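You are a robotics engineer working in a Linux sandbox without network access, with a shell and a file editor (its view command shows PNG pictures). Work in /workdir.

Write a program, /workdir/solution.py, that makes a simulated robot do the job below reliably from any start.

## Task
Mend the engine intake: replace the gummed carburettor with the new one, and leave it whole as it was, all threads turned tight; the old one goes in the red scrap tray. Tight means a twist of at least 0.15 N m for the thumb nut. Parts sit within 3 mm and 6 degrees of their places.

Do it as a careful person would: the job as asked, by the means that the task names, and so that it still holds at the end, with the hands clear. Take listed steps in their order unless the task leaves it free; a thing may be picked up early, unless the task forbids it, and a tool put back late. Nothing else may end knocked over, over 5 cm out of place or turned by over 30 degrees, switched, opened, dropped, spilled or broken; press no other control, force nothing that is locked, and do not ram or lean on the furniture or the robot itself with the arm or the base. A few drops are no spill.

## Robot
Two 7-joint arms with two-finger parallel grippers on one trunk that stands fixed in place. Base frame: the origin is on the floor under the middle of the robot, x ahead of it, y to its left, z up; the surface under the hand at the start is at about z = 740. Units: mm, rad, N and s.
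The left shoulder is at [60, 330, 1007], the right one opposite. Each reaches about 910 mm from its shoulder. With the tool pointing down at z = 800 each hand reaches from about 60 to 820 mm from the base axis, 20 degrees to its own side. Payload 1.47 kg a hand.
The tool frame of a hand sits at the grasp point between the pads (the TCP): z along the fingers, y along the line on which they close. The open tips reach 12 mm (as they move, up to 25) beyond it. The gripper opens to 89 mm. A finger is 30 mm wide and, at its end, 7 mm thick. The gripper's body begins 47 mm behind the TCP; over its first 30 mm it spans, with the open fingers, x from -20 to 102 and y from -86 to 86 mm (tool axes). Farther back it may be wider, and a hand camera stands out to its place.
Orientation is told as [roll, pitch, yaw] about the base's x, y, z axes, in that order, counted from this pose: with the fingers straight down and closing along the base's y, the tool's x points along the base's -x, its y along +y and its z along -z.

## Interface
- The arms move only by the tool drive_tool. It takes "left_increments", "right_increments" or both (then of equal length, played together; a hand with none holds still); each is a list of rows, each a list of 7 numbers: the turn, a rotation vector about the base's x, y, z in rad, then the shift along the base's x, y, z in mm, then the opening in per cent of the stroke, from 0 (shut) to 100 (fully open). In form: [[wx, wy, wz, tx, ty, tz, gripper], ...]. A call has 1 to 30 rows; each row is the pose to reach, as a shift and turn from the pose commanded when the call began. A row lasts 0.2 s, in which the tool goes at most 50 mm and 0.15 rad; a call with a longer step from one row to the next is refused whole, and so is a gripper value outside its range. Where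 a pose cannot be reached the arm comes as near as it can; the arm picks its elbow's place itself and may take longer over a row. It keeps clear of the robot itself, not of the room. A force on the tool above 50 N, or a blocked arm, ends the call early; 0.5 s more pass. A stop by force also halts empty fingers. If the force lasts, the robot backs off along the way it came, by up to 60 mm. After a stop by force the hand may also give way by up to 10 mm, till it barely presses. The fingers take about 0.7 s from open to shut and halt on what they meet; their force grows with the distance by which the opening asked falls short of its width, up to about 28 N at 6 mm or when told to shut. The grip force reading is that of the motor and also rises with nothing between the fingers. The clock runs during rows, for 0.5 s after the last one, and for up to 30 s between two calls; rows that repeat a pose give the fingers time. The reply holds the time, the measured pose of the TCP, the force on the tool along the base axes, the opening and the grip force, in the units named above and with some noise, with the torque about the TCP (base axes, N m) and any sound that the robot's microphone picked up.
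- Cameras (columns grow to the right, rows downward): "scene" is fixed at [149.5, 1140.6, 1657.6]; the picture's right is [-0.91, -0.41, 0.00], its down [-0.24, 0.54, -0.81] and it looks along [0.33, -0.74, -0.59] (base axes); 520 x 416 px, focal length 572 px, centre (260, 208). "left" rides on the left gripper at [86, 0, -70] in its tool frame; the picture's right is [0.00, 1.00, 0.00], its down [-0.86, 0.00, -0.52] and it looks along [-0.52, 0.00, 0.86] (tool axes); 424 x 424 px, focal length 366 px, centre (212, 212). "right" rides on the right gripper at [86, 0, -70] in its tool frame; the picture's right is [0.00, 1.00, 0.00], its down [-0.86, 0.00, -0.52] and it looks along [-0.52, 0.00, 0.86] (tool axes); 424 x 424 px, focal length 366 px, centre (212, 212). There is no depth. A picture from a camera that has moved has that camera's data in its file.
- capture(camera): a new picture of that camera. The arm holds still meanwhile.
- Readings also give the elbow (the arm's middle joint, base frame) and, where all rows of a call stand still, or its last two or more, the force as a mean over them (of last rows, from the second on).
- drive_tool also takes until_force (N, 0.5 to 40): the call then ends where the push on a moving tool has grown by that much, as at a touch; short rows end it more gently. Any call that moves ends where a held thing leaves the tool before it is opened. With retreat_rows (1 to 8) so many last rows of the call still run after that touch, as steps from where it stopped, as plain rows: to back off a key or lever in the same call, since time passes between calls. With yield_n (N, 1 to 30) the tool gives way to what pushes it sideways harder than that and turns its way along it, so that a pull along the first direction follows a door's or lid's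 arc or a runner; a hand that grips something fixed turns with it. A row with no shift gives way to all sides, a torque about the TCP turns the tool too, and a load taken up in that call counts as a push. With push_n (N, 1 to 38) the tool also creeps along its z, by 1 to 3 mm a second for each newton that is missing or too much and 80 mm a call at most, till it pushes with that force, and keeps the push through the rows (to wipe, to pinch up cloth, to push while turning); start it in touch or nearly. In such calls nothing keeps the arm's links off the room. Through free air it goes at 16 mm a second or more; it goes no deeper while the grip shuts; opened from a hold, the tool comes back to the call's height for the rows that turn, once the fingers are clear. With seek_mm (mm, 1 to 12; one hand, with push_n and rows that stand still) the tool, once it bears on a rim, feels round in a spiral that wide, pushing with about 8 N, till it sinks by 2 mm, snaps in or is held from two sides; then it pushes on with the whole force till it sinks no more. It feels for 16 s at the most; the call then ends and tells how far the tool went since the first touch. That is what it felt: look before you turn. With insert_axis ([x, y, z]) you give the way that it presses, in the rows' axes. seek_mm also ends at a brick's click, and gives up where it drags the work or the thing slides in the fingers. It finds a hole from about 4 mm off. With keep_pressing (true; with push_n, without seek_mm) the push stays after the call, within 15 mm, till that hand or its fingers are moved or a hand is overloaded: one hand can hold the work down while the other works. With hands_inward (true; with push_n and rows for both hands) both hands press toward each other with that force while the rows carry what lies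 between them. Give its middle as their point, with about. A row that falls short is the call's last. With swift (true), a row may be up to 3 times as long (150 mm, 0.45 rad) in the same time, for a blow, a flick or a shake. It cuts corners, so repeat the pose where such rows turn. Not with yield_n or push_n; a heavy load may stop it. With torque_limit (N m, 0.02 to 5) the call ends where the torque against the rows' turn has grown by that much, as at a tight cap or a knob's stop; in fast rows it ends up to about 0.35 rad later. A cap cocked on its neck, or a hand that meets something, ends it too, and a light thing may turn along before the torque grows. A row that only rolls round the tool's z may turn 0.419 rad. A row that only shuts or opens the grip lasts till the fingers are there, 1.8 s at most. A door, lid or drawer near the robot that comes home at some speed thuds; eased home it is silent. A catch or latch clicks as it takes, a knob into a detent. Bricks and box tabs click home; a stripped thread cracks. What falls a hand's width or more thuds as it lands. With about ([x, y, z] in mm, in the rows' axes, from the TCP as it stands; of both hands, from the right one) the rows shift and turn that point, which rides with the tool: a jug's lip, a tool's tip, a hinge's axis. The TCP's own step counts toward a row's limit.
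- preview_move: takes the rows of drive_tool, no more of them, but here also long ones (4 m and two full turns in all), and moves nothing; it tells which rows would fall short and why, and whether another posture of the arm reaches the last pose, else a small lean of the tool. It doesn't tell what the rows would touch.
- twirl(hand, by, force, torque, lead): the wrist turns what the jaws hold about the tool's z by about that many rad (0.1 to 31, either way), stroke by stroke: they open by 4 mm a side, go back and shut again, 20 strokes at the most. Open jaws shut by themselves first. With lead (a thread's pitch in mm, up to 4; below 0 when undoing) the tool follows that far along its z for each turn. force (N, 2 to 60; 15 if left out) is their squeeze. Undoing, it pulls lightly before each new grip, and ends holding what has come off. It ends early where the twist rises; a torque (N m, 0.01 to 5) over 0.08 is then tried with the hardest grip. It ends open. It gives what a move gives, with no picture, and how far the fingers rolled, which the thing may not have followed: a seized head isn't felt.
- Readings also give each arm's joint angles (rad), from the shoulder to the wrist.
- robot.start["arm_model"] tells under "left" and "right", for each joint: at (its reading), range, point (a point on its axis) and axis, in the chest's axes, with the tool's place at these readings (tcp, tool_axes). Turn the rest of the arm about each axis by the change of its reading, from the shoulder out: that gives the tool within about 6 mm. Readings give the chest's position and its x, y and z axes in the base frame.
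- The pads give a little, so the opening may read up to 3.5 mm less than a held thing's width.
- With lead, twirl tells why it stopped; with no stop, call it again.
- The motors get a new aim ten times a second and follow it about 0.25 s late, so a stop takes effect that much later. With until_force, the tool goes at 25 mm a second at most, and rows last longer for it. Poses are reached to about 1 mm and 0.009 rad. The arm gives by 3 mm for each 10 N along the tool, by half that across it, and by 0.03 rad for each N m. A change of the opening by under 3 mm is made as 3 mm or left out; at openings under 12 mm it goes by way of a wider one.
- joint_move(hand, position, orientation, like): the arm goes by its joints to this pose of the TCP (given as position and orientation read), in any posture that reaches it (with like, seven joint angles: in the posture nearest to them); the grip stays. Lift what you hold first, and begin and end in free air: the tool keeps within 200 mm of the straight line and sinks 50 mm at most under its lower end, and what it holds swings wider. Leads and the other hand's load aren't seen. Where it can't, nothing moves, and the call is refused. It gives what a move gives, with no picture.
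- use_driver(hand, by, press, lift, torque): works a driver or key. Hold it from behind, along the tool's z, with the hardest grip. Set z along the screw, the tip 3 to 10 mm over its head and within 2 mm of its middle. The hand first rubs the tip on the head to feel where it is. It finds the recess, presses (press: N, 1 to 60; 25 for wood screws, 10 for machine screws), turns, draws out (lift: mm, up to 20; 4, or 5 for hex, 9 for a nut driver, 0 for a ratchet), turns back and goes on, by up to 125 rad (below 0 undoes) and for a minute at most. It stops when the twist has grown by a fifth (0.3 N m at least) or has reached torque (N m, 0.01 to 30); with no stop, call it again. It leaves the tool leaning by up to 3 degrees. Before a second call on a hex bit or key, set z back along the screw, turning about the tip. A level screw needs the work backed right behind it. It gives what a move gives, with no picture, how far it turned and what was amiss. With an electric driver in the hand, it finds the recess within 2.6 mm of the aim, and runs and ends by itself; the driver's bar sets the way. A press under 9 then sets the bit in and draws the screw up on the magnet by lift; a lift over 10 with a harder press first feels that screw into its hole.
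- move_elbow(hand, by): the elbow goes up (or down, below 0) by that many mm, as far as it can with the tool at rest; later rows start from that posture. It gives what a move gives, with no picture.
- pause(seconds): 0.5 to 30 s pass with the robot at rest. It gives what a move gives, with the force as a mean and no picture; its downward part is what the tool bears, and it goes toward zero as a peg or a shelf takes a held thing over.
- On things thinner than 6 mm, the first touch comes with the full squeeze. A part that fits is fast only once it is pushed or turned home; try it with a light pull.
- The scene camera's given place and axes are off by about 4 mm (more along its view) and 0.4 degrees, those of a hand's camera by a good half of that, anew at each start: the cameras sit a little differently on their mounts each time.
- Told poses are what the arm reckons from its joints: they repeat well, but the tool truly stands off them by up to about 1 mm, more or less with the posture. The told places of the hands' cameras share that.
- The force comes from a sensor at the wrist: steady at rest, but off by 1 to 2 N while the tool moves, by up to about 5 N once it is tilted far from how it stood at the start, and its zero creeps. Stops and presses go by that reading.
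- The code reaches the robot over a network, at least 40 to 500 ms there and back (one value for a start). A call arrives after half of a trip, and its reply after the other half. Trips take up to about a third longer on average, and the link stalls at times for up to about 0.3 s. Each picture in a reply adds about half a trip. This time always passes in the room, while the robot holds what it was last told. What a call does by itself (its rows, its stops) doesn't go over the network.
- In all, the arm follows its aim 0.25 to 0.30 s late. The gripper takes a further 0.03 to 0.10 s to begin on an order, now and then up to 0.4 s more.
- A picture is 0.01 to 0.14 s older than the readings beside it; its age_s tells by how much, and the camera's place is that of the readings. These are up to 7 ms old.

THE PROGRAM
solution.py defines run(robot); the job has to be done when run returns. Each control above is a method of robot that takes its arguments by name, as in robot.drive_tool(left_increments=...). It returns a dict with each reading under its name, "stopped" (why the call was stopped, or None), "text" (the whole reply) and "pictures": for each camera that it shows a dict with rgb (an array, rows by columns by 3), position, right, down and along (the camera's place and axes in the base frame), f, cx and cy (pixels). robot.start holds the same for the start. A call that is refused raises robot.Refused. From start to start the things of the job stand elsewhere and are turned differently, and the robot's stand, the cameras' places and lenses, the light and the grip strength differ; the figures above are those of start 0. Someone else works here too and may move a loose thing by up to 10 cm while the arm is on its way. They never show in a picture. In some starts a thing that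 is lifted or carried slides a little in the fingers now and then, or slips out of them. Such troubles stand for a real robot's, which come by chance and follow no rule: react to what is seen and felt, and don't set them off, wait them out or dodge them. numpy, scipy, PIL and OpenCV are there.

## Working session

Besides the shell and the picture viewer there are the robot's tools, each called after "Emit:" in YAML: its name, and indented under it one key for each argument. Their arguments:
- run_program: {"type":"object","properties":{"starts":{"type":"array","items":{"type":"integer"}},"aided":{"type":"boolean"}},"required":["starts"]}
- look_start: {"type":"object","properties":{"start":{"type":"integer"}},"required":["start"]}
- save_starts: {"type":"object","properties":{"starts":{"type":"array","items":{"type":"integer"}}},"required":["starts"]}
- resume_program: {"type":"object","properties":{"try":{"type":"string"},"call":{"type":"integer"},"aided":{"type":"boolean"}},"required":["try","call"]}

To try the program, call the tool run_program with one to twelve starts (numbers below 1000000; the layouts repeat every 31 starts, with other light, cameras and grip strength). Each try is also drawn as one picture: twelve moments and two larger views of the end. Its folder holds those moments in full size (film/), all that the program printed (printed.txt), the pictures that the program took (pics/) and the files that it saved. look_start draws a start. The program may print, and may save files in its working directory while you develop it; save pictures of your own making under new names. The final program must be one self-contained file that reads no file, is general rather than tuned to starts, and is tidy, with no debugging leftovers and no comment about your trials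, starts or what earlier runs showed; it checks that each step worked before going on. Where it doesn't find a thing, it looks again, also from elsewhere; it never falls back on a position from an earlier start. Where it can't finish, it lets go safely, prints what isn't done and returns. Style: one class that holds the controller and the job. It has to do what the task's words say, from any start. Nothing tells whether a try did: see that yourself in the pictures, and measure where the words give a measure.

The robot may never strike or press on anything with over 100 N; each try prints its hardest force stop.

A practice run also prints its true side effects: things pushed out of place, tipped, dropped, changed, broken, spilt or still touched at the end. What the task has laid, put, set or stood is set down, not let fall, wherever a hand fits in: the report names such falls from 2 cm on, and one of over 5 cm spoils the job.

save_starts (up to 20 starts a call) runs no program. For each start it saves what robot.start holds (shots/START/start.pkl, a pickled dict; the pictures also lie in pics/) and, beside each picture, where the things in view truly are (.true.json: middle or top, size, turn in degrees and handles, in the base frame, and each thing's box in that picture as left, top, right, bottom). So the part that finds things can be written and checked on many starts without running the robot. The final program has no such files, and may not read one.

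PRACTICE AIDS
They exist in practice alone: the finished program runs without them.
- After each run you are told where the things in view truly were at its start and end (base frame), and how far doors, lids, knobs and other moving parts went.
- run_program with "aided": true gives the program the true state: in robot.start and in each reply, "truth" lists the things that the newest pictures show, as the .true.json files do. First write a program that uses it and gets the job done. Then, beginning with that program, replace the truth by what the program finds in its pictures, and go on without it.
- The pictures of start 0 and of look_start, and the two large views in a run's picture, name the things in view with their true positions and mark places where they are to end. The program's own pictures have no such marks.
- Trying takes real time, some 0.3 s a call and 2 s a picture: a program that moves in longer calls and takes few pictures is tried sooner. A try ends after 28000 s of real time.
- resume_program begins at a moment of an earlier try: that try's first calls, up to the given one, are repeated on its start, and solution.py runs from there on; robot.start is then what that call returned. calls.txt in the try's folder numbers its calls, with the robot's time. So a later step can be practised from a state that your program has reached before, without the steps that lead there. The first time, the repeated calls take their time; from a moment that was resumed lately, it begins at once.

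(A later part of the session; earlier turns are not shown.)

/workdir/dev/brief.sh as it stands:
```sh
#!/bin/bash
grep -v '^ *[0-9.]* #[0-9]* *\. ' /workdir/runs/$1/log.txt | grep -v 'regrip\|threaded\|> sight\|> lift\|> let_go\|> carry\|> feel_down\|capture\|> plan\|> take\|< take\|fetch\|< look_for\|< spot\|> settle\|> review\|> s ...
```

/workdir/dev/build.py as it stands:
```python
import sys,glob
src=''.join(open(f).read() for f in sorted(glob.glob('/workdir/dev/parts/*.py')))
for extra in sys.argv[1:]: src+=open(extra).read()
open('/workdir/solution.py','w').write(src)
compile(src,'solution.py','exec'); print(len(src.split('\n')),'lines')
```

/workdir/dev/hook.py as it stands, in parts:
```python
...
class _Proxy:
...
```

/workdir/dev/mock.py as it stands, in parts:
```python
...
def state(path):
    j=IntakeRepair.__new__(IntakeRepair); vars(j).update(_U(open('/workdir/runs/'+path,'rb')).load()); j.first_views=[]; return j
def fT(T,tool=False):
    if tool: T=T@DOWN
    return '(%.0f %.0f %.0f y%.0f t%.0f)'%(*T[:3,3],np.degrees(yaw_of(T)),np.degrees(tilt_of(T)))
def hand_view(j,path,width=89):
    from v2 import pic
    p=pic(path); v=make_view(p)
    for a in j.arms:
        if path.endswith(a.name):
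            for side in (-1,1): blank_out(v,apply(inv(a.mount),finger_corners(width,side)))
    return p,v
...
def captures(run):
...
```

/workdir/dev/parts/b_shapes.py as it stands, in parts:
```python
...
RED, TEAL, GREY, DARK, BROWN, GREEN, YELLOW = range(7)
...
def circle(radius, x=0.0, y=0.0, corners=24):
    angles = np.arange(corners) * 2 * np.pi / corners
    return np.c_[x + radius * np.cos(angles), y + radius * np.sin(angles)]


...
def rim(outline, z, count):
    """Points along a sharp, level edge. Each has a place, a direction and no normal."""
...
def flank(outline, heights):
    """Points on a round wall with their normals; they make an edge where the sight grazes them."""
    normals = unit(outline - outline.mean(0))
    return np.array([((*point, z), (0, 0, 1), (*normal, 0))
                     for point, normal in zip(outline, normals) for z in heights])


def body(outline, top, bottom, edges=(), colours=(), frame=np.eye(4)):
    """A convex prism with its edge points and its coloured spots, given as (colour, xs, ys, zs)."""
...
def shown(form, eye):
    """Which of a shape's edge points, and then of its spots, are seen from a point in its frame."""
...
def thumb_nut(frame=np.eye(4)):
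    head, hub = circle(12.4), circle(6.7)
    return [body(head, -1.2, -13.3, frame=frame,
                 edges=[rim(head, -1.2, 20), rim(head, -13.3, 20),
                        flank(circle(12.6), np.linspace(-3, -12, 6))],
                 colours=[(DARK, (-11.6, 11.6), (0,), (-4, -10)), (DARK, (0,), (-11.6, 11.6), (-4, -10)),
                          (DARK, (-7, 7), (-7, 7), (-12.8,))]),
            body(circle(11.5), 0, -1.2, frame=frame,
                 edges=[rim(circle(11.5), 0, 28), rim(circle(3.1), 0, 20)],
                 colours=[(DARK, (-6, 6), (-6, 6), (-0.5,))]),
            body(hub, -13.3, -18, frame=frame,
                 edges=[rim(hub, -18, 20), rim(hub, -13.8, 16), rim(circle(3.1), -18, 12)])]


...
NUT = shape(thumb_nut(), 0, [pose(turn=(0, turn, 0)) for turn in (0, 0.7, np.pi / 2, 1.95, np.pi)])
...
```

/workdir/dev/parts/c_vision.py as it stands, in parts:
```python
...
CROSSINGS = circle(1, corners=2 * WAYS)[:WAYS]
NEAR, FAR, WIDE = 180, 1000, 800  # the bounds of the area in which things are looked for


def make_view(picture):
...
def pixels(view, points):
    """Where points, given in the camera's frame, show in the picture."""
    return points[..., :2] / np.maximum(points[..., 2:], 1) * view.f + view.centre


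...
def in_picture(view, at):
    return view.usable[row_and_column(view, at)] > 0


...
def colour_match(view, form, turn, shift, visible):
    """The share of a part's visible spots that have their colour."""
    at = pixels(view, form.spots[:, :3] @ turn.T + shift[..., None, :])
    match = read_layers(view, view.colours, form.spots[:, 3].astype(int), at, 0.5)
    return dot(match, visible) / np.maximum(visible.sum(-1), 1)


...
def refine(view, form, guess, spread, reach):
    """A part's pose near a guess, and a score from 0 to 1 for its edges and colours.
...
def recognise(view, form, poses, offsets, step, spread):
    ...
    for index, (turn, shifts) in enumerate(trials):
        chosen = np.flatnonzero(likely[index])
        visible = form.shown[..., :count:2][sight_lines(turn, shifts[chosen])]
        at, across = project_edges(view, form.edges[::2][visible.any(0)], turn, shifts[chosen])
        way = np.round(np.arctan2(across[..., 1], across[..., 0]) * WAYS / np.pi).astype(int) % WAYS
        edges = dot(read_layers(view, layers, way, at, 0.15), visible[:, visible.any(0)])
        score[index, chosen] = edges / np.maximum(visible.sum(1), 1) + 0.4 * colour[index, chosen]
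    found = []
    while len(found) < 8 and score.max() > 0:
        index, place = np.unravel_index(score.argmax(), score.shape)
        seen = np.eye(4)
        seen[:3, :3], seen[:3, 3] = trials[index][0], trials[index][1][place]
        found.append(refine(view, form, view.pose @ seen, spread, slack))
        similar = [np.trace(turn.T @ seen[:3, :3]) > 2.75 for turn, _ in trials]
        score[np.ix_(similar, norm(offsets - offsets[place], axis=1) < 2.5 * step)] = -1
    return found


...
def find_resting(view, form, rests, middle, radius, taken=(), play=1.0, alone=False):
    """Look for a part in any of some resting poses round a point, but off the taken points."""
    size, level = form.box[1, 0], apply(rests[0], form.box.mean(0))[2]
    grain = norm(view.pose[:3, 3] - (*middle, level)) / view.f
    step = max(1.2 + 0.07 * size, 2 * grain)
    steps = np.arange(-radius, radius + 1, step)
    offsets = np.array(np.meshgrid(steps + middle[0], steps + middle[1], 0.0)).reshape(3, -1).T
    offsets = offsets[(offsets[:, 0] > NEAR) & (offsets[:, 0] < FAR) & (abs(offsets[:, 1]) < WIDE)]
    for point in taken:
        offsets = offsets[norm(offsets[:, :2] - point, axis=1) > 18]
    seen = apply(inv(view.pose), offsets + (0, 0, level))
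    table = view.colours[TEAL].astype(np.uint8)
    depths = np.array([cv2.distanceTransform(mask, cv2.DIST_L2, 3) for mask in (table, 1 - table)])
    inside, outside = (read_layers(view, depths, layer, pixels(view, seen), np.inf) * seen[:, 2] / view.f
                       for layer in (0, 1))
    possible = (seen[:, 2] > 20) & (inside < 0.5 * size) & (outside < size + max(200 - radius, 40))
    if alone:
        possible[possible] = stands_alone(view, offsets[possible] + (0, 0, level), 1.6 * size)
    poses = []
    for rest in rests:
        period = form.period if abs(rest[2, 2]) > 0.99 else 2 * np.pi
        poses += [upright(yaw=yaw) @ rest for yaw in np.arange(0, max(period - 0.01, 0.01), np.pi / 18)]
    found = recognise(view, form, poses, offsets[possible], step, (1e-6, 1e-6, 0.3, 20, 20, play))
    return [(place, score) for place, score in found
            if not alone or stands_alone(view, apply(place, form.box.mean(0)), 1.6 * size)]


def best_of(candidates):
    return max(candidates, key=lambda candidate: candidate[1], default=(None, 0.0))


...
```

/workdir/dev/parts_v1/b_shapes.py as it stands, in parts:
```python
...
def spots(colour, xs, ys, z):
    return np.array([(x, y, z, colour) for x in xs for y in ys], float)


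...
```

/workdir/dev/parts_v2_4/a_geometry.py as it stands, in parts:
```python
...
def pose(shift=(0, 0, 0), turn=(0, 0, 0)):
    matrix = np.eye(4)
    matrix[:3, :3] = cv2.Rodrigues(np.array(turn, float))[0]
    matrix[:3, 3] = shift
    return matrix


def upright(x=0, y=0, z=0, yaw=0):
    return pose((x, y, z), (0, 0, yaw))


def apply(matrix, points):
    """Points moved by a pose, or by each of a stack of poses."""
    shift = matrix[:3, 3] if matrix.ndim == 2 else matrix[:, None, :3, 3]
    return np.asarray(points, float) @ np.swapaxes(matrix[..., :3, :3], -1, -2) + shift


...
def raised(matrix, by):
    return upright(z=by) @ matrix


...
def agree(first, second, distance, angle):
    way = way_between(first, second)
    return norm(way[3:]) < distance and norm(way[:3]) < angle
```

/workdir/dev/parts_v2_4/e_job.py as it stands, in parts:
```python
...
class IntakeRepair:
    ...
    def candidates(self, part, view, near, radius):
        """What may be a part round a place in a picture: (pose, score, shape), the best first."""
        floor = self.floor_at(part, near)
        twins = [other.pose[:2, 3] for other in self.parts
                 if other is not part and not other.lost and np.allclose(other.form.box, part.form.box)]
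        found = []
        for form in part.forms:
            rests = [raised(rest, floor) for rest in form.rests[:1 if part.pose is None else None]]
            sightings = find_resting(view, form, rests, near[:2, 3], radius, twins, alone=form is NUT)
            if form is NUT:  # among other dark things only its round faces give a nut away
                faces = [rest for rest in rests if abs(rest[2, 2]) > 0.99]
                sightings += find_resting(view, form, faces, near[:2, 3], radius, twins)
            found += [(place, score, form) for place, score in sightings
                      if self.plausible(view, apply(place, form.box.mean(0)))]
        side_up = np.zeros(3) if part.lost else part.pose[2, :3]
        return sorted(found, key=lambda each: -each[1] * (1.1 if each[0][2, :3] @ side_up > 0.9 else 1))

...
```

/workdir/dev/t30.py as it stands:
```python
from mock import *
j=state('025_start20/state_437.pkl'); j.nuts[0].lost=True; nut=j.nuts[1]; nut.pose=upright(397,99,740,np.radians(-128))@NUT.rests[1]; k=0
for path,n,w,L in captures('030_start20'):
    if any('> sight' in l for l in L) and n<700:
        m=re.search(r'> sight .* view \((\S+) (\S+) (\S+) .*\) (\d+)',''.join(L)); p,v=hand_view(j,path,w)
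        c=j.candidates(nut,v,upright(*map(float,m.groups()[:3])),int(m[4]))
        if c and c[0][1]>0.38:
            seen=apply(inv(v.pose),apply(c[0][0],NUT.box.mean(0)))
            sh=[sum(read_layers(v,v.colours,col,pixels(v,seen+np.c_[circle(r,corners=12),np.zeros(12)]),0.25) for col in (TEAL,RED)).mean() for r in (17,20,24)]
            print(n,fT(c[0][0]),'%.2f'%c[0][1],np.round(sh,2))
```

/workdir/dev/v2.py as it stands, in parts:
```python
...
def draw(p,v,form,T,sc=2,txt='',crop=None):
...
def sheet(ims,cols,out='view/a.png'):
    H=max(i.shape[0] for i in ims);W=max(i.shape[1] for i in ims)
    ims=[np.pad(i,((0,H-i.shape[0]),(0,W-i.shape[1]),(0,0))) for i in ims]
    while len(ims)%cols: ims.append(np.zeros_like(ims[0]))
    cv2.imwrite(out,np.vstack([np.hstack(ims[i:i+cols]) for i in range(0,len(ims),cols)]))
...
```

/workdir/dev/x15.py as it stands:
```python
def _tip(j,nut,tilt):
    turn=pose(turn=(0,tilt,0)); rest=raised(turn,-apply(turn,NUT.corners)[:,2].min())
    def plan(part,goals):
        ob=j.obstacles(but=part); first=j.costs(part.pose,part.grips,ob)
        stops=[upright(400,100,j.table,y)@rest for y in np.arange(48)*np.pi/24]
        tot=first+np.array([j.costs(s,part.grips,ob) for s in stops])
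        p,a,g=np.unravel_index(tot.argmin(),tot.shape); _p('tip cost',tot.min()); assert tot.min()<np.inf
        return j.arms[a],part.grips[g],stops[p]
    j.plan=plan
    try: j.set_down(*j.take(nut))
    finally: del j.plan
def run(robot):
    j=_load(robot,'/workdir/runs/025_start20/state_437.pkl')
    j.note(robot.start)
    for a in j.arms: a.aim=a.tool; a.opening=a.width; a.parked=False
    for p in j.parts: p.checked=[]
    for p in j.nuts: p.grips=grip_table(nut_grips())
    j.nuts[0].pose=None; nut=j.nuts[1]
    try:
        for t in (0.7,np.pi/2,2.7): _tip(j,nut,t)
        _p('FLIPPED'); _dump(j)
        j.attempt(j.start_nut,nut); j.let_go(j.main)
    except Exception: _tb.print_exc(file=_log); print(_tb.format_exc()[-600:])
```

```bash
cd /workdir; cat > dev/xlimit.py <<'E'

_old_get=_Proxy.__getattr__
def _limited(s,name):
    _state.setdefault('n0',_state['n'])
    if _state['n']-_state['n0']>_LIMIT: raise SystemError('call limit')
    return _old_get(s,name)
_Proxy.__getattr__=_limited
_LIMIT=150
E
python3 dev/build.py dev/hook.py dev/xlimit.py dev/x15.py
```

```text
1674 lines
```

Emit:
resume_program:
  try: "025_start20"
  call: 443

```text
start 20: the program ran to its end; ended at 831 s after 39 calls; force stops 0; side effects: none; picture: runs/031_start20/film.png
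truly, at the start (base frame, mm): heat insulator middle [570.0, 80.0, 809.0], turned -90.0 degrees; new carburettor middle [709.0, 229.0, 765.0], turned -30.0 degrees; filter base middle [570.0, 80.0, 874.0], turned -90.0 degrees; air cleaner cover middle [570.0, 80.0, 891.0], turned -90.0 degrees; thumb nut middle [570.0, 107.0, 919.0], turned -90.0 degrees; thumb nut middle [570.0, 53.0, 919.0], turned -90.0 degrees; gummed carburettor middle [561.0, 80.0, 841.0], turned -90.0 degrees; red scrap tray top [436.0, 361.0, 744.0], turned -60.0 degrees
truly, at the end (base frame, mm): heat insulator middle [570.0, 80.0, 809.0], turned -90.0 degrees; new carburettor middle [562.0, 80.0, 841.0], turned -90.0 degrees; filter base middle [570.0, 80.0, 874.0], turned -90.0 degrees; air cleaner cover middle [570.0, 80.0, 891.0], turned -90.0 degrees; thumb nut middle [407.0, 108.0, 753.0], turned -36.0 degrees; scrap tray middle [436.0, 361.0, 757.0], turned -60.0 degrees; leaflet middle [766.0, -126.0, 873.0], turned -87.0 degrees
^^^^^^^^
  File "solution.py", line 1660, in _tip
    try: j.set_down(*j.take(nut))
                     ~~~~~~^^^^^
  File "solution.py", line 1596, in f
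    try: r=fn(self,*a,**k)
           ~~^^^^^^^^^^^^^
  File "solution.py", line 1151, in take
    arm, grip, goal = self.plan(part, goals)
                      ~~~~~~~~~^^^^^^^^^^^^^
  File "solution.py", line 1657, in plan
    p,a,g=np.unravel_index(tot.argmin(),tot.shape); _p('tip cost',tot.min()); assert tot.min()<np.inf
                                                                                     ^^^^^^^^^^^^^^^^
AssertionError
```

```bash
cd /workdir; dev/brief.sh 031_start20 200 | head -60; ls runs/031_start20/pics
```

```text
   0.0 #437  tip cost 3.976480739929525
 779.9 #442   ~ cand second nut (388.5 -10.3 759.2 y12.6 t0.0)0.83/0 (388.5 -10.1 759.4 y-0.7 t0.0)0.82/0 (388.5 -10.1 759.4 y-0.5 t0.0)0.82/0 (388.5 -10.1 759.4 y-0.9 t0.0)0.82/0 0.4s
 779.9 #442  < sight True (388.5 -10.3 758.1 y-89.8 t0.0) 
 787.3 #447 > set_down right (400.0 100.0 758.3 y-127.5 t40.1)
 793.7 #450  < feel_down -0.50
 797.1 #454   ~ cand second nut (396.5 99.9 757.7 y-135.2 t40.1)0.72/0 (396.5 99.9 757.6 y-135.2 t40.1)0.71/0 (404.9 108.7 752.8 y47.7 t111.7)0.55/0 (393.5 103.8 750.6 y174.9 t111.7)0.41/0 0.3s
 797.1 #454  < sight True (396.5 99.9 758.3 y-129.2 t40.1) 
 797.1 #454  tip cost 6.653320037174835
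 805.7 #459   ~ cand second nut (396.5 99.2 758.9 y-134.6 t40.1)0.82/0 (396.5 99.2 758.9 y-134.5 t40.1)0.82/0 (396.5 99.2 758.9 y-134.4 t40.1)0.82/0 (401.0 94.0 758.3 y-133.1 t40.1)0.44/0 0.3s
 805.7 #459  < sight True (396.5 99.2 758.3 y-129.0 t40.1) 
 813.3 #464 > set_down right (400.0 100.0 752.5 y-127.5 t90.0)
 818.9 #467  < feel_down 1.71
 822.1 #471   ~ cand second nut (400.2 100.6 752.8 y-125.3 t90.0)0.69/0 (400.1 100.6 752.7 y-125.6 t90.0)0.69/0 (407.9 111.3 751.9 y53.6 t90.0)0.55/0 (397.8 102.8 752.9 y-152.3 t90.0)0.38/0 0.2s
 822.1 #471  < sight True (400.2 100.6 752.5 y-125.3 t90.0) 
 822.1 #471  tip cost 9.474674826570704
 831.0 #476   ~ cand second nut (403.6 105.4 760.9 y-1.0 t0.0)0.49/0 (407.8 102.2 753.9 y-42.7 t90.0)0.41/0 (403.0 104.8 760.3 y14.7 t0.0)0.45/0 (402.8 104.7 757.7 y-129.5 t40.1)0.44/0 0.3s
 831.0 #476  < sight True (403.6 105.4 758.1 y-1.0 t0.0) 
 831.0 #476  tip cost inf
Traceback (most recent call last):
  File "solution.py", line 1670, in run
    for t in (0.7,np.pi/2,2.7): _tip(j,nut,t)
                                ~~~~^^^^^^^^^
  File "solution.py", line 1660, in _tip
    try: j.set_down(*j.take(nut))
                     ~~~~~~^^^^^
  File "solution.py", line 1596, in f
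    try: r=fn(self,*a,**k)
           ~~^^^^^^^^^^^^^
  File "solution.py", line 1151, in take
    arm, grip, goal = self.plan(part, goals)
                      ~~~~~~~~~^^^^^^^^^^^^^
  File "solution.py", line 1657, in plan
    p,a,g=np.unravel_index(tot.argmin(),tot.shape); _p('tip cost',tot.min()); assert tot.min()<np.inf
                                                                                     ^^^^^^^^^^^^^^^^
AssertionError
504_right.json
504_right.png
516_right.json
516_right.png
521_right.json
521_right.png
534_right.json
534_right.png
539_right.json
539_right.png
```

```bash
cd /workdir/dev; cat > t31.py <<'E'
from mock import *
from v2 import pic,sheet,draw
j=state('025_start20/state_437.pkl'); ims=[]; j.nuts[0].lost=True; nut=j.nuts[1]
for path,n,w,L in captures('031_start20'):
    if n in (471,476):
        p,v=hand_view(j,path,w); nut.pose=upright(400,100,740,np.radians(-125))@NUT.rests[2]; nut.lost=False
        c=j.candidates(nut,v,nut.pose,25); T,s,_=c[0]; print(n,w,[fT(T)+'%.2f'%s for T,s,_ in c],fT(v.pose))
        im=draw(p,v,NUT,T,2,'%d %.2f'%(n,s)); ims.append(im[:848,:848])
sheet(ims,2,'/workdir/view/a.png')
E
python3 t31.py; grep -n '#47[1-6] *\. ' ../runs/031_start20/log.txt | cut -c1-200
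```

```text
471 44.4 ['(400 102 753 y-125 t90)0.69', '(408 113 752 y54 t90)0.55', '(411 109 752 y19 t90)0.41', '(403 101 753 y-102 t90)0.37', '(407 103 752 y-39 t90)0.35', '(398 117 753 y110 t90)0.33', '(402 111 756 y116 t40)0.33', '(404 106 741 y-21 t180)0.28', '(406 108 758 y-6 t0)0.27', '(406 108 758 y-6 t0)0.27', '(408 110 740 y-27 t180)0.25', '(399 106 758 y6 t0)0.24', '(399 112 740 y-45 t180)0.22', '(402 102 758 y-9 t0)0.21', '(402 112 757 y-3 t0)0.20', '(396 108 739 y-45 t180)0.14'] (424 130 942 y-41 t178)
476 44.4 ['(404 106 758 y-120 t40)0.51', '(404 107 761 y-1 t0)0.49', '(403 111 751 y83 t90)0.43', '(404 106 746 y-14 t180)0.47', '(399 111 752 y145 t112)0.43', '(403 106 760 y16 t0)0.46', '(404 106 760 y-26 t0)0.45', '(402 99 750 y-96 t112)0.40', '(398 106 751 y-169 t112)0.40', '(410 110 754 y18 t90)0.37', '(408 112 760 y62 t40)0.40', '(398 97 759 y-119 t40)0.35', '(399 101 741 y-21 t180)0.29', '(409 114 759 y16 t0)0.28', '(406 110 741 y-37 t180)0.22', '(395 93 741 y-37 t180)0.18'] (471 201 855 y-36 t129)
69: 825.3 #472  . drive r 6  [398.9, 97.0, 1040.2] [-0.004, 0.518, -2.225] F [0.4, 0.4, -0.1] T 0.0 w 44.4 q 0.143 -0.061 
70: 827.6 #473  . joint r 0  [400.8, 103.1, 1041.2] [-0.002, -0.344, -2.189] F [0.4, 0.4, 0.3] T -0.02 w 44.4 q 0.052 -0.031 
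71: 830.0 #474  . drive r 9  [410.4, 114.8, 818.3] [-0.004, -0.349, -2.188] F [0.4, 0.3, -0.3] T -0.01 w 44.4 q 0.019 -0.033 
72: 831.0 #475  . pause r 0  [410.3, 114.8, 818.8] [-0.003, -0.347, -2.189] F [0.3, 0.3, -0.4] T -0.01 w 44.4 q 0.019 -0.033 
```

View /workdir/view/a.png

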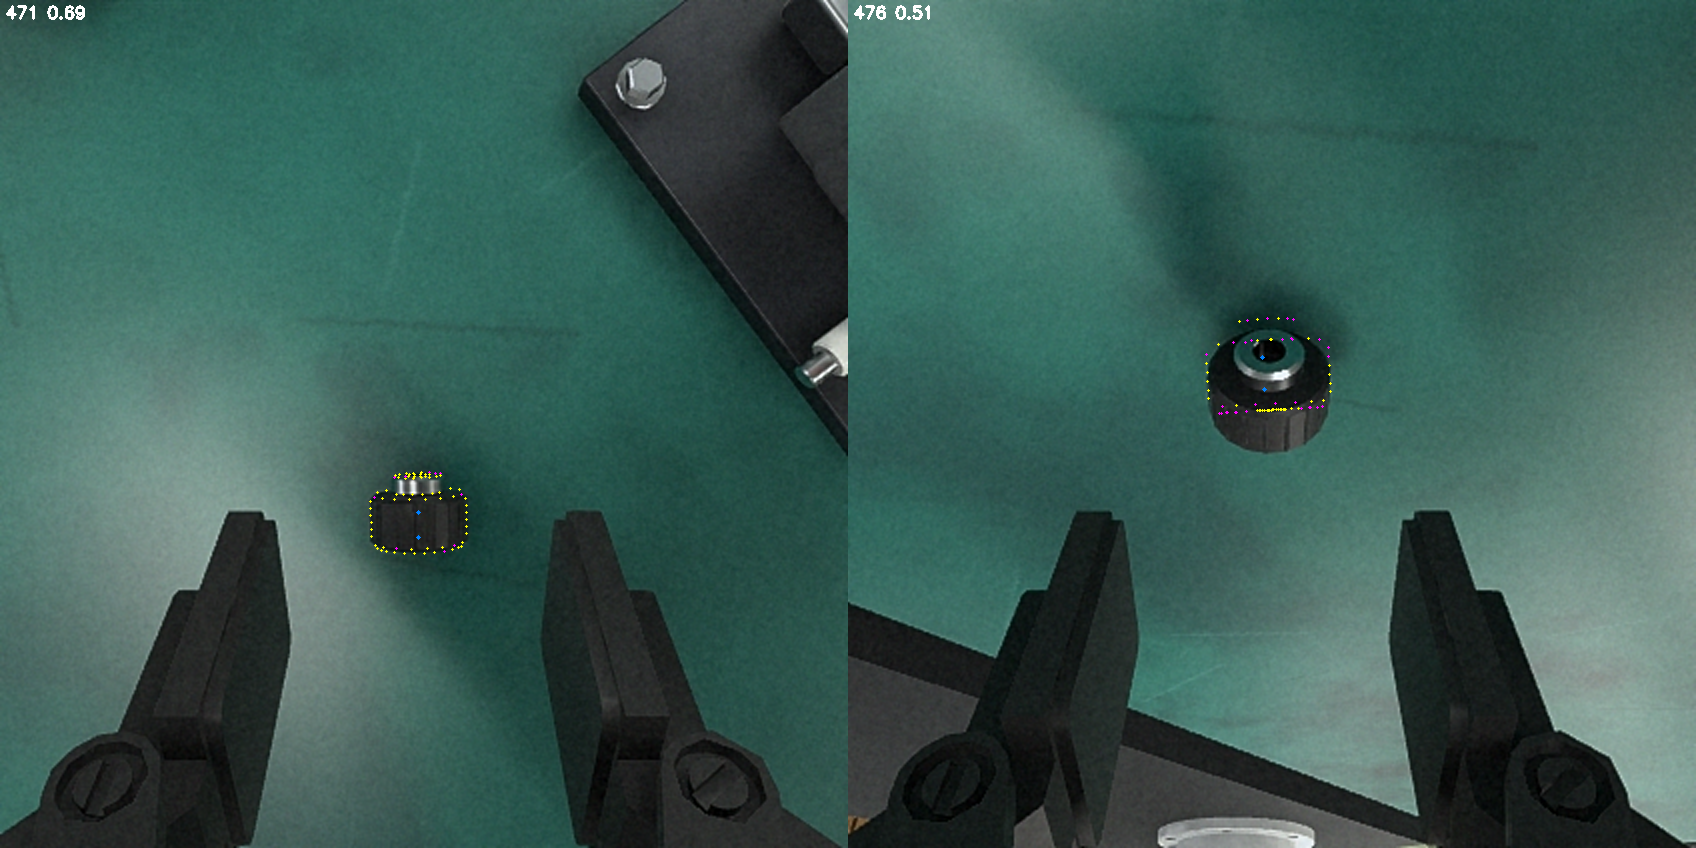

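```bash
cd /workdir/dev; cat > t32.py <<'E'
from mock import *
from v2 import pic,sheet,draw
j=state('025_start20/state_437.pkl'); ims=[]; j.nuts[0].lost=True; nut=j.nuts[1]
for path,n,w,L in captures('031_start20'):
    if n in (476,):
        p,v=hand_view(j,path,w); T0=upright(400,102,740,np.radians(-125))@NUT.rests[2]
        for r in (3,6,10):
            T,s=refine(v,NUT,T0,(1e-6,1e-6,0.3,20,20,1),r); print(r,fT(T),s)
        seen=inv(v.pose)@T; vis=shown(NUT,inv(seen)[:3,3])[len(NUT.edges):]
        print(vis, colour_match(v,NUT,seen[:3,:3],seen[:3,3],vis))
        at=pixels(v,apply(seen,NUT.spots[:,:3])); print([p['rgb'][int(y),int(x)].tolist() for (x,y),k in zip(at,vis) if k])
        for k in range(5): print(k,[fT(a)+'%.2f'%b for a,b in find_resting(v,NUT,[raised(NUT.rests[k],740)],np.array([400,100]),25,alone=True)])
        im=draw(p,v,NUT,T,4,'%d %.2f'%(n,s)); ims.append(im[500:1100,550:1150])
sheet(ims,1,'/workdir/view/a.png')
E
python3 t32.py
```

```text
3 (400 102 754 y-126 t90) 0.5630873891070004
6 (400 102 754 y-126 t90) 0.562684333895063
10 (400 102 754 y-126 t90) 0.5624906288076923
[ True  True False False False False False False  True  True  True  True
 False False False False] 0.6666666666666666
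[[55, 56, 56], [55, 56, 55], [20, 21, 21], [22, 23, 25], [5, 24, 20], [41, 70, 68]]
0 ['(404 107 761 y9 t0)0.49', '(404 106 761 y8 t0)0.48', '(409 114 759 y13 t0)0.27', '(403 106 760 y-26 t0)0.42', '(411 116 759 y22 t0)0.30', '(394 100 758 y3 t0)0.17', '(413 108 758 y6 t0)0.13', '(397 97 758 y-7 t0)0.19']
1 ['(408 112 761 y43 t40)0.40', '(404 106 758 y-120 t40)0.43', '(407 113 761 y67 t40)0.42', '(398 97 759 y-119 t40)0.35', '(406 103 758 y-41 t40)0.30', '(399 108 758 y150 t40)0.38', '(406 111 759 y71 t40)0.39', '(394 100 760 y-158 t40)0.33']
2 ['(403 113 754 y99 t90)0.37', '(410 110 754 y18 t90)0.38', '(407 113 753 y63 t90)0.43', '(396 103 752 y-165 t90)0.35', '(402 99 753 y-91 t90)0.33', '(408 113 754 y55 t90)0.51', '(398 109 754 y173 t90)0.33', '(400 102 753 y-128 t90)0.57']
3 ['(402 99 750 y-96 t112)0.40', '(398 106 751 y-169 t112)0.40', '(408 104 751 y-26 t112)0.34', '(399 111 752 y145 t112)0.43', '(409 110 751 y26 t112)0.32', '(406 109 752 y57 t112)0.34', '(401 113 751 y116 t112)0.28', '(398 105 751 y-166 t112)0.39']
4 ['(400 102 742 y0 t180)0.31', '(406 110 741 y-27 t180)0.29', '(394 97 739 y-37 t180)0.26', '(399 102 740 y-45 t180)0.32', '(386 86 739 y-27 t180)0.12', '(394 89 739 y0 t180)0.15', '(389 93 740 y-14 t180)0.17', '(384 91 740 y-14 t180)0.09']
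```

View /workdir/view/a.png

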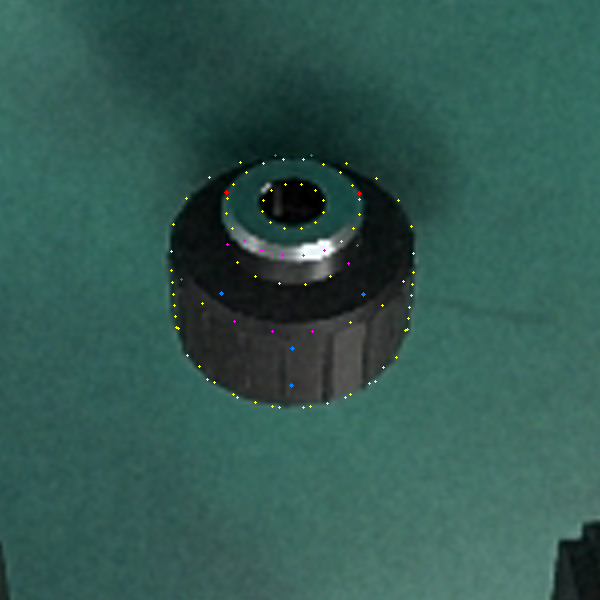

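```bash
cd /workdir/dev; python3 - <<'E'
p='parts/c_vision.py'; s=open(p).read()
s=s.replace('while len(found) < 8 and score.max() > 0:','while len(found) < min(6 + len(poses) / 5, 28) and score.max() > 0:')
open(p,'w').write(s)
p='parts/b_shapes.py'; s=open(p).read()
s=s.replace('(DARK, (-7, 7), (-7, 7), (-12.8,))]),','(DARK, (-7.5, 7.5), (-7.5, 7.5), (-12.8,))]),')
open(p,'w').write(s)
E
python3 t31.py; time python3 t30.py
```

```text
471 44.4 ['(400 102 753 y-125 t90)0.69', '(408 113 752 y54 t90)0.55', '(404 115 752 y49 t90)0.42', '(403 100 752 y-121 t90)0.42', '(411 109 752 y19 t90)0.41', '(396 105 752 y-130 t90)0.41', '(398 103 753 y-148 t90)0.39', '(416 102 753 y-42 t90)0.38', '(397 105 751 y-173 t112)0.38', '(403 101 753 y-102 t90)0.37', '(410 113 752 y48 t112)0.36', '(407 103 752 y-39 t90)0.35', '(417 105 752 y-28 t90)0.35', '(396 119 752 y140 t90)0.35', '(406 118 753 y83 t90)0.34', '(398 117 753 y110 t90)0.33', '(401 109 759 y171 t40)0.34', '(392 114 752 y139 t90)0.31', '(403 113 752 y119 t112)0.31', '(393 109 752 y160 t90)0.30', '(402 111 756 y116 t40)0.33', '(410 107 751 y-1 t112)0.29', '(401 111 757 y124 t40)0.32', '(407 104 757 y-40 t40)0.30', '(404 106 741 y-21 t180)0.29', '(406 108 758 y-6 t0)0.27', '(406 108 758 y-5 t0)0.27', '(408 114 751 y63 t112)0.24', '(409 108 758 y11 t40)0.26', '(408 110 740 y-23 t180)0.26', '(408 96 752 y-79 t90)0.23', '(399 106 758 y7 t0)0.25', '(403 112 757 y-1 t0)0.22', '(402 102 758 y-8 t0)0.21', '(399 110 740 y-21 t180)0.18'] (424 130 942 y-41 t178)
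476 44.4 ['(408 113 754 y55 t90)0.51', '(399 102 753 y-134 t90)0.47', '(404 106 758 y-120 t40)0.51', '(404 107 761 y-1 t0)0.49', '(404 107 761 y-1 t0)0.49', '(399 111 752 y145 t112)0.44', '(403 111 751 y83 t90)0.43', '(401 99 752 y-108 t90)0.42', '(406 101 751 y-76 t112)0.41', '(403 106 760 y15 t0)0.44', '(395 113 754 y149 t90)0.38', '(404 106 746 y-14 t180)0.41', '(398 106 751 y-169 t112)0.37', '(408 112 761 y46 t40)0.40', '(401 102 753 y-124 t112)0.37', '(410 110 754 y18 t90)0.37', '(406 112 760 y71 t40)0.40', '(408 112 760 y62 t40)0.40', '(401 113 752 y122 t112)0.36', '(408 105 751 y-26 t112)0.35', '(406 109 752 y55 t112)0.35', '(399 108 758 y150 t40)0.37', '(405 107 759 y-110 t40)0.36', '(398 109 754 y173 t90)0.32', '(398 97 759 y-119 t40)0.35', '(394 100 760 y-158 t40)0.35', '(403 107 758 y-139 t40)0.33', '(394 100 759 y-148 t40)0.33', '(399 109 757 y128 t40)0.31', '(406 101 758 y-44 t40)0.29', '(412 108 752 y-1 t112)0.25', '(409 114 759 y16 t0)0.28', '(397 101 740 y-45 t180)0.27', '(402 104 742 y0 t180)0.21', '(397 94 739 y-27 t180)0.16'] (471 201 855 y-36 t129)
442 (388 -9 759 y-1 t0) 0.83 [1. 1. 1.]
454 (397 101 757 y-132 t40) 0.70 [1. 1. 1.]
459 (397 101 759 y-133 t40) 0.80 [1. 1. 1.]
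469 (399 102 758 y-130 t40) 0.84 [1. 1. 1.]
475 (397 101 759 y-133 t40) 0.76 [1. 1. 1.]
502 (525 -14 751 y-84 t112) 0.42 [0.67 0.67 0.67]
521 (520 161 746 y-90 t180) 0.42 [0.5  0.67 0.67]
531 (688 -27 758 y0 t0) 0.39 [0.   0.08 0.25]
591 (885 -332 740 y143 t180) 0.41 [0. 0. 0.]
607 (742 -26 759 y-8 t0) 0.42 [0. 0. 0.]
621 (622 -3 746 y166 t180) 0.39 [0.58 0.58 0.58]
639 (399 102 758 y-130 t40) 0.81 [1. 1. 1.]
645 (397 101 759 y-133 t40) 0.74 [1. 1. 1.]
691 (520 161 746 y0 t180) 0.40 [0.5  0.67 0.67]
real	0m12.150s
user	0m12.199s
sys	0m0.124s
```

```bash
cd /workdir/dev; cat > t33.py <<'E'
from mock import *
from v2 import pic,sheet,draw
j=state('025_start20/state_437.pkl'); cases=[]
def add(run,n,T):
    path,_,w,L=next(c for c in captures(run) if c[1]==n); cases.append((*hand_view(j,path,w),T,n))
R=NUT.rests; rad=np.radians
add('031_start20',476,upright(400,102,740,rad(-125))@R[2]); add('031_start20',471,upright(400,102,740,rad(-125))@R[2])
add('030_start20',459,upright(397,101,740,rad(-133))@R[1]); add('030_start20',454,upright(397,101,740,rad(-133))@R[1]); add('030_start20',469,upright(399,102,740,rad(-130))@R[1])
add('030_start20',442,upright(388,-9,740)@R[0])
for path,n,w,L in captures('025_start20'):
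    if 440<n<900:
        p,v=hand_view(j,path,w)
        if in_picture(v,pixels(v,apply(inv(v.pose),np.r_[337,32,749]))) and norm(v.pose[:3,3]-(337,32,749))<420 and len(cases)<8 and not any(agree(v.pose,c[1].pose,20,0.2) for c in cases):
            T,s=best_of(find_resting(v,NUT,[raised(R[4],740)],np.array([337,32]),12)); cases.append((p,v,T,n)); print(n,fT(T),s,fT(v.pose))
def mk(a):
    head,hub=circle(a['r']),circle(a['h']); frame=np.eye(4)
    bs=[body(head,-1.2,a['zb'],edges=[rim(head,-1.2,20),rim(head,a['zb'],20),flank(circle(12.6),np.linspace(-3,-12,6))],
        colours=[(DARK,(-11.6,11.6),(0,),(-4,-10)),(DARK,(0,),(-11.6,11.6),(-4,-10))]),
     body(circle(11.5),0,a['zf'],edges=[rim(circle(11.5),0,28),rim(circle(3.1),0,20),rim(circle(a['rf']),a['zf'],20)],colours=[(DARK,(-6,6),(-6,6),(-0.5,)),(DARK,(-7.3,7.3),(-7.3,7.3),(a['zf']+0.5,))]),
     body(hub,a['zf'],-18,edges=[rim(circle(a['he']),-18,20),rim(hub,a['zf']-0.3,16),rim(circle(a['hole']),-18,12)])]
    return SimpleNamespace(edges=np.concatenate([b.edges for b in bs]),spots=np.vstack([b.spots for b in bs]),solids=[np.unique(ConvexHull(b.corners).equations.round(4),axis=0) for b in bs])
def ev(F): return np.array([refine(v,F,T,(1e-6,1e-6,0.3,20,20,1),3)[1] for p,v,T,n in cases])
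print('now',ev(NUT))
a=dict(r=12.4,h=6.7,zb=-12.5,zf=-13.5,rf=11.5,he=6.2,hole=3.1); best=ev(mk(a)); print(best)
for st in (0.5,0.25):
  for rep in range(2):
    for k in a:
        for d in (-st,st):
            b=dict(a); b[k]+=d; e=ev(mk(b))
            if e.mean()>best.mean(): a,best=b,e
print(a,best)
F=mk(a); ims=[]
for p,v,T,n in cases:
    T,s=refine(v,F,T,(1e-6,1e-6,0.3,20,20,1),3); c=(pixels(v,apply(inv(v.pose)@T,(0,0,-9)))*5).astype(int)
    im=np.pad(draw(p,v,F,T,5,''),((200,200),(200,200),(0,0))); ims.append(im[c[1]:c[1]+400,c[0]:c[0]+400])
sheet(ims,4,'/workdir/view/a.png')
E
time python3 t33.py
```

```text
612 (338 33 740 y90 t180) 0.8838672602883659 (459 -110 1110 y-170 t149)
641 (336 32 740 y14 t180) 0.8986255782327484 (458 109 1110 y-9 t149)
now [0.7  0.7  0.77 0.69 0.84 0.83 0.88 0.9 ]
[0.69 0.69 0.78 0.7  0.83 0.84 0.8  0.83]
{'r': 12.4, 'h': 5.7, 'zb': -12.0, 'zf': -13.5, 'rf': 11.75, 'he': 5.95, 'hole': 2.85} [0.75 0.71 0.8  0.7  0.83 0.86 0.82 0.85]
real	0m10.567s
user	0m10.410s
sys	0m0.328s
```

View /workdir/view/a.png

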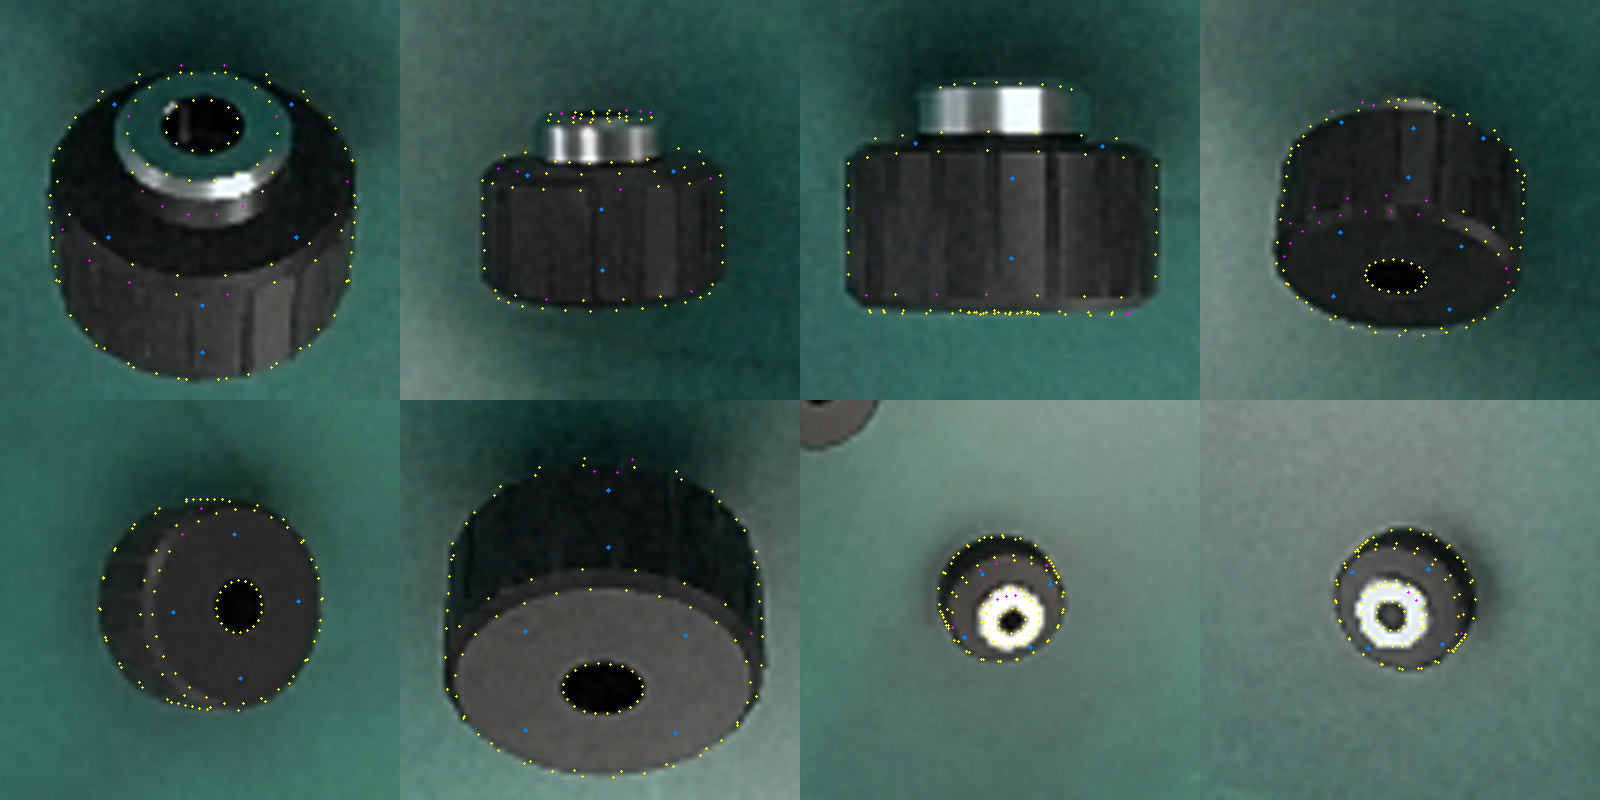

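```bash
cd /workdir/dev; python3 - <<'E'
p='parts/c_vision.py'; s=open(p).read()
s=s.replace('seen[:3, :3]) > 2.75 for turn','seen[:3, :3]) > 2.98 for turn')
open(p,'w').write(s)
E
python3 t31.py | cut -c1-200; sed -i 's/> 2.98 for turn/> 2.92 for turn/' parts/c_vision.py;  python3 t31.py | cut -c1-200
```

```text
471 44.4 ['(400 102 753 y-125 t90)0.70', '(400 102 753 y-126 t90)0.70', '(400 102 753 y-125 t90)0.69', '(400 102 753 y-125 t90)0.69', '(408 113 752 y54 t90)0.55', '(408 113 752 y53 t90)0.55', '(408 11
476 44.4 ['(408 113 754 y55 t90)0.51', '(404 106 758 y-120 t40)0.51', '(404 107 761 y-1 t0)0.49', '(399 111 752 y145 t112)0.44', '(407 113 753 y63 t90)0.43', '(403 111 751 y83 t90)0.43', '(403 106 758
471 44.4 ['(400 102 753 y-125 t90)0.69', '(400 102 753 y-125 t90)0.69', '(400 102 753 y-126 t90)0.69', '(408 113 752 y54 t90)0.55', '(408 113 752 y54 t90)0.54', '(408 113 752 y52 t90)0.51', '(411 109 
476 44.4 ['(400 102 754 y-126 t90)0.70', '(408 113 754 y55 t90)0.51', '(404 106 758 y-120 t40)0.51', '(404 107 761 y-1 t0)0.49', '(399 111 752 y145 t112)0.44', '(407 113 753 y63 t90)0.43', '(403 111 7
```

```bash
cd /workdir/dev; python3 - <<'E'
p='parts/e_job.py'; s=open(p).read()
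s=s.replace('''                sightings += find_resting(view, form, faces, near[:2, 3], radius, twins)
''','''                sightings += find_resting(view, form, faces, near[:2, 3], radius, twins)
            if form is part.form and not part.lost:
                sightings.append(refine(view, form, part.pose, (*RESTING, 1), 5))
''')
open(p,'w').write(s)
p='parts/c_vision.py'; s=open(p).read()
s=s.replace("step, (1e-6, 1e-6, 0.3, 20, 20, play))","step, (*RESTING, play))")
s=s.replace('''NEAR, FAR, WIDE = 180, 1000, 800  # the bounds of the area in which things are looked for
''','''NEAR, FAR, WIDE = 180, 1000, 800  # the bounds of the area in which things are looked for
RESTING = (1e-6, 1e-6, 0.3, 20, 20)  # how far a resting part may be off in its turns and sideways
''')
open(p,'w').write(s)
E
python3 t31.py | cut -c1-200; python3 t30.py; cd ..; sed -i 's/_LIMIT=150/_LIMIT=170/' dev/xlimit.py; python3 dev/build.py dev/hook.py dev/xlimit.py dev/x15.py
```

```text
471 44.4 ['(400 102 753 y-125 t90)0.69', '(400 102 753 y-125 t90)0.69', '(400 102 753 y-125 t90)0.69', '(400 102 753 y-126 t90)0.69', '(408 113 752 y54 t90)0.55', '(408 113 752 y54 t90)0.54', '(408 11
476 44.4 ['(400 102 754 y-126 t90)0.70', '(400 102 754 y-126 t90)0.70', '(408 113 754 y55 t90)0.51', '(404 106 758 y-120 t40)0.51', '(404 107 761 y-1 t0)0.49', '(399 111 752 y145 t112)0.44', '(407 113
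442 (388 -9 759 y-1 t0) 0.83 [1. 1. 1.]
454 (397 101 757 y-133 t40) 0.70 [1. 1. 1.]
459 (397 101 759 y-133 t40) 0.80 [1. 1. 1.]
469 (399 102 758 y-129 t40) 0.84 [1. 1. 1.]
475 (397 101 759 y-133 t40) 0.76 [1. 1. 1.]
502 (525 -14 751 y-84 t112) 0.42 [0.67 0.67 0.67]
507 (518 -12 759 y-90 t90) 0.40 [0.58 0.67 0.67]
521 (395 98 758 y-132 t40) 0.67 [1. 1. 1.]
531 (688 -27 758 y0 t0) 0.39 [0.   0.08 0.25]
591 (885 -332 740 y143 t180) 0.41 [0. 0. 0.]
607 (742 -26 759 y-8 t0) 0.42 [0. 0. 0.]
621 (622 -3 746 y166 t180) 0.39 [0.58 0.58 0.58]
626 (393 97 758 y-128 t40) 0.76 [0.88 0.88 0.88]
639 (399 102 759 y-130 t40) 0.82 [1. 1. 1.]
645 (397 101 759 y-133 t40) 0.75 [1. 1. 1.]
691 (396 98 758 y-131 t40) 0.67 [1. 1. 1.]
1677 lines
```

Emit:
resume_program:
  try: "025_start20"
  call: 443

```text
start 20: the program ran to its end; ended at 1020 s after 127 calls; force stops 0; side effects: none; picture: runs/032_start20/film.png
truly, at the start (base frame, mm): heat insulator middle [570.0, 80.0, 809.0], turned -90.0 degrees; new carburettor middle [709.0, 229.0, 765.0], turned -30.0 degrees; filter base middle [570.0, 80.0, 874.0], turned -90.0 degrees; air cleaner cover middle [570.0, 80.0, 891.0], turned -90.0 degrees; thumb nut middle [570.0, 107.0, 919.0], turned -90.0 degrees; thumb nut middle [570.0, 53.0, 919.0], turned -90.0 degrees; gummed carburettor middle [561.0, 80.0, 841.0], turned -90.0 degrees; red scrap tray top [436.0, 361.0, 744.0], turned -60.0 degrees
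truly, at the end (base frame, mm): heat insulator middle [570.0, 80.0, 809.0], turned -90.0 degrees; new carburettor middle [562.0, 80.0, 841.0], turned -90.0 degrees; filter base middle [570.0, 80.0, 874.0], turned -90.0 degrees; air cleaner cover middle [570.0, 80.0, 891.0], turned -90.0 degrees; thumb nut middle [570.0, 107.0, 925.0], turned 43.0 degrees; gummed carburettor middle [439.0, 366.0, 769.0], turned -58.0 degrees; leaflet middle [766.0, -126.0, 873.0], turned -87.0 degrees; scrap tray middle [436.0, 361.0, 757.0], turned -60.0 degrees
```

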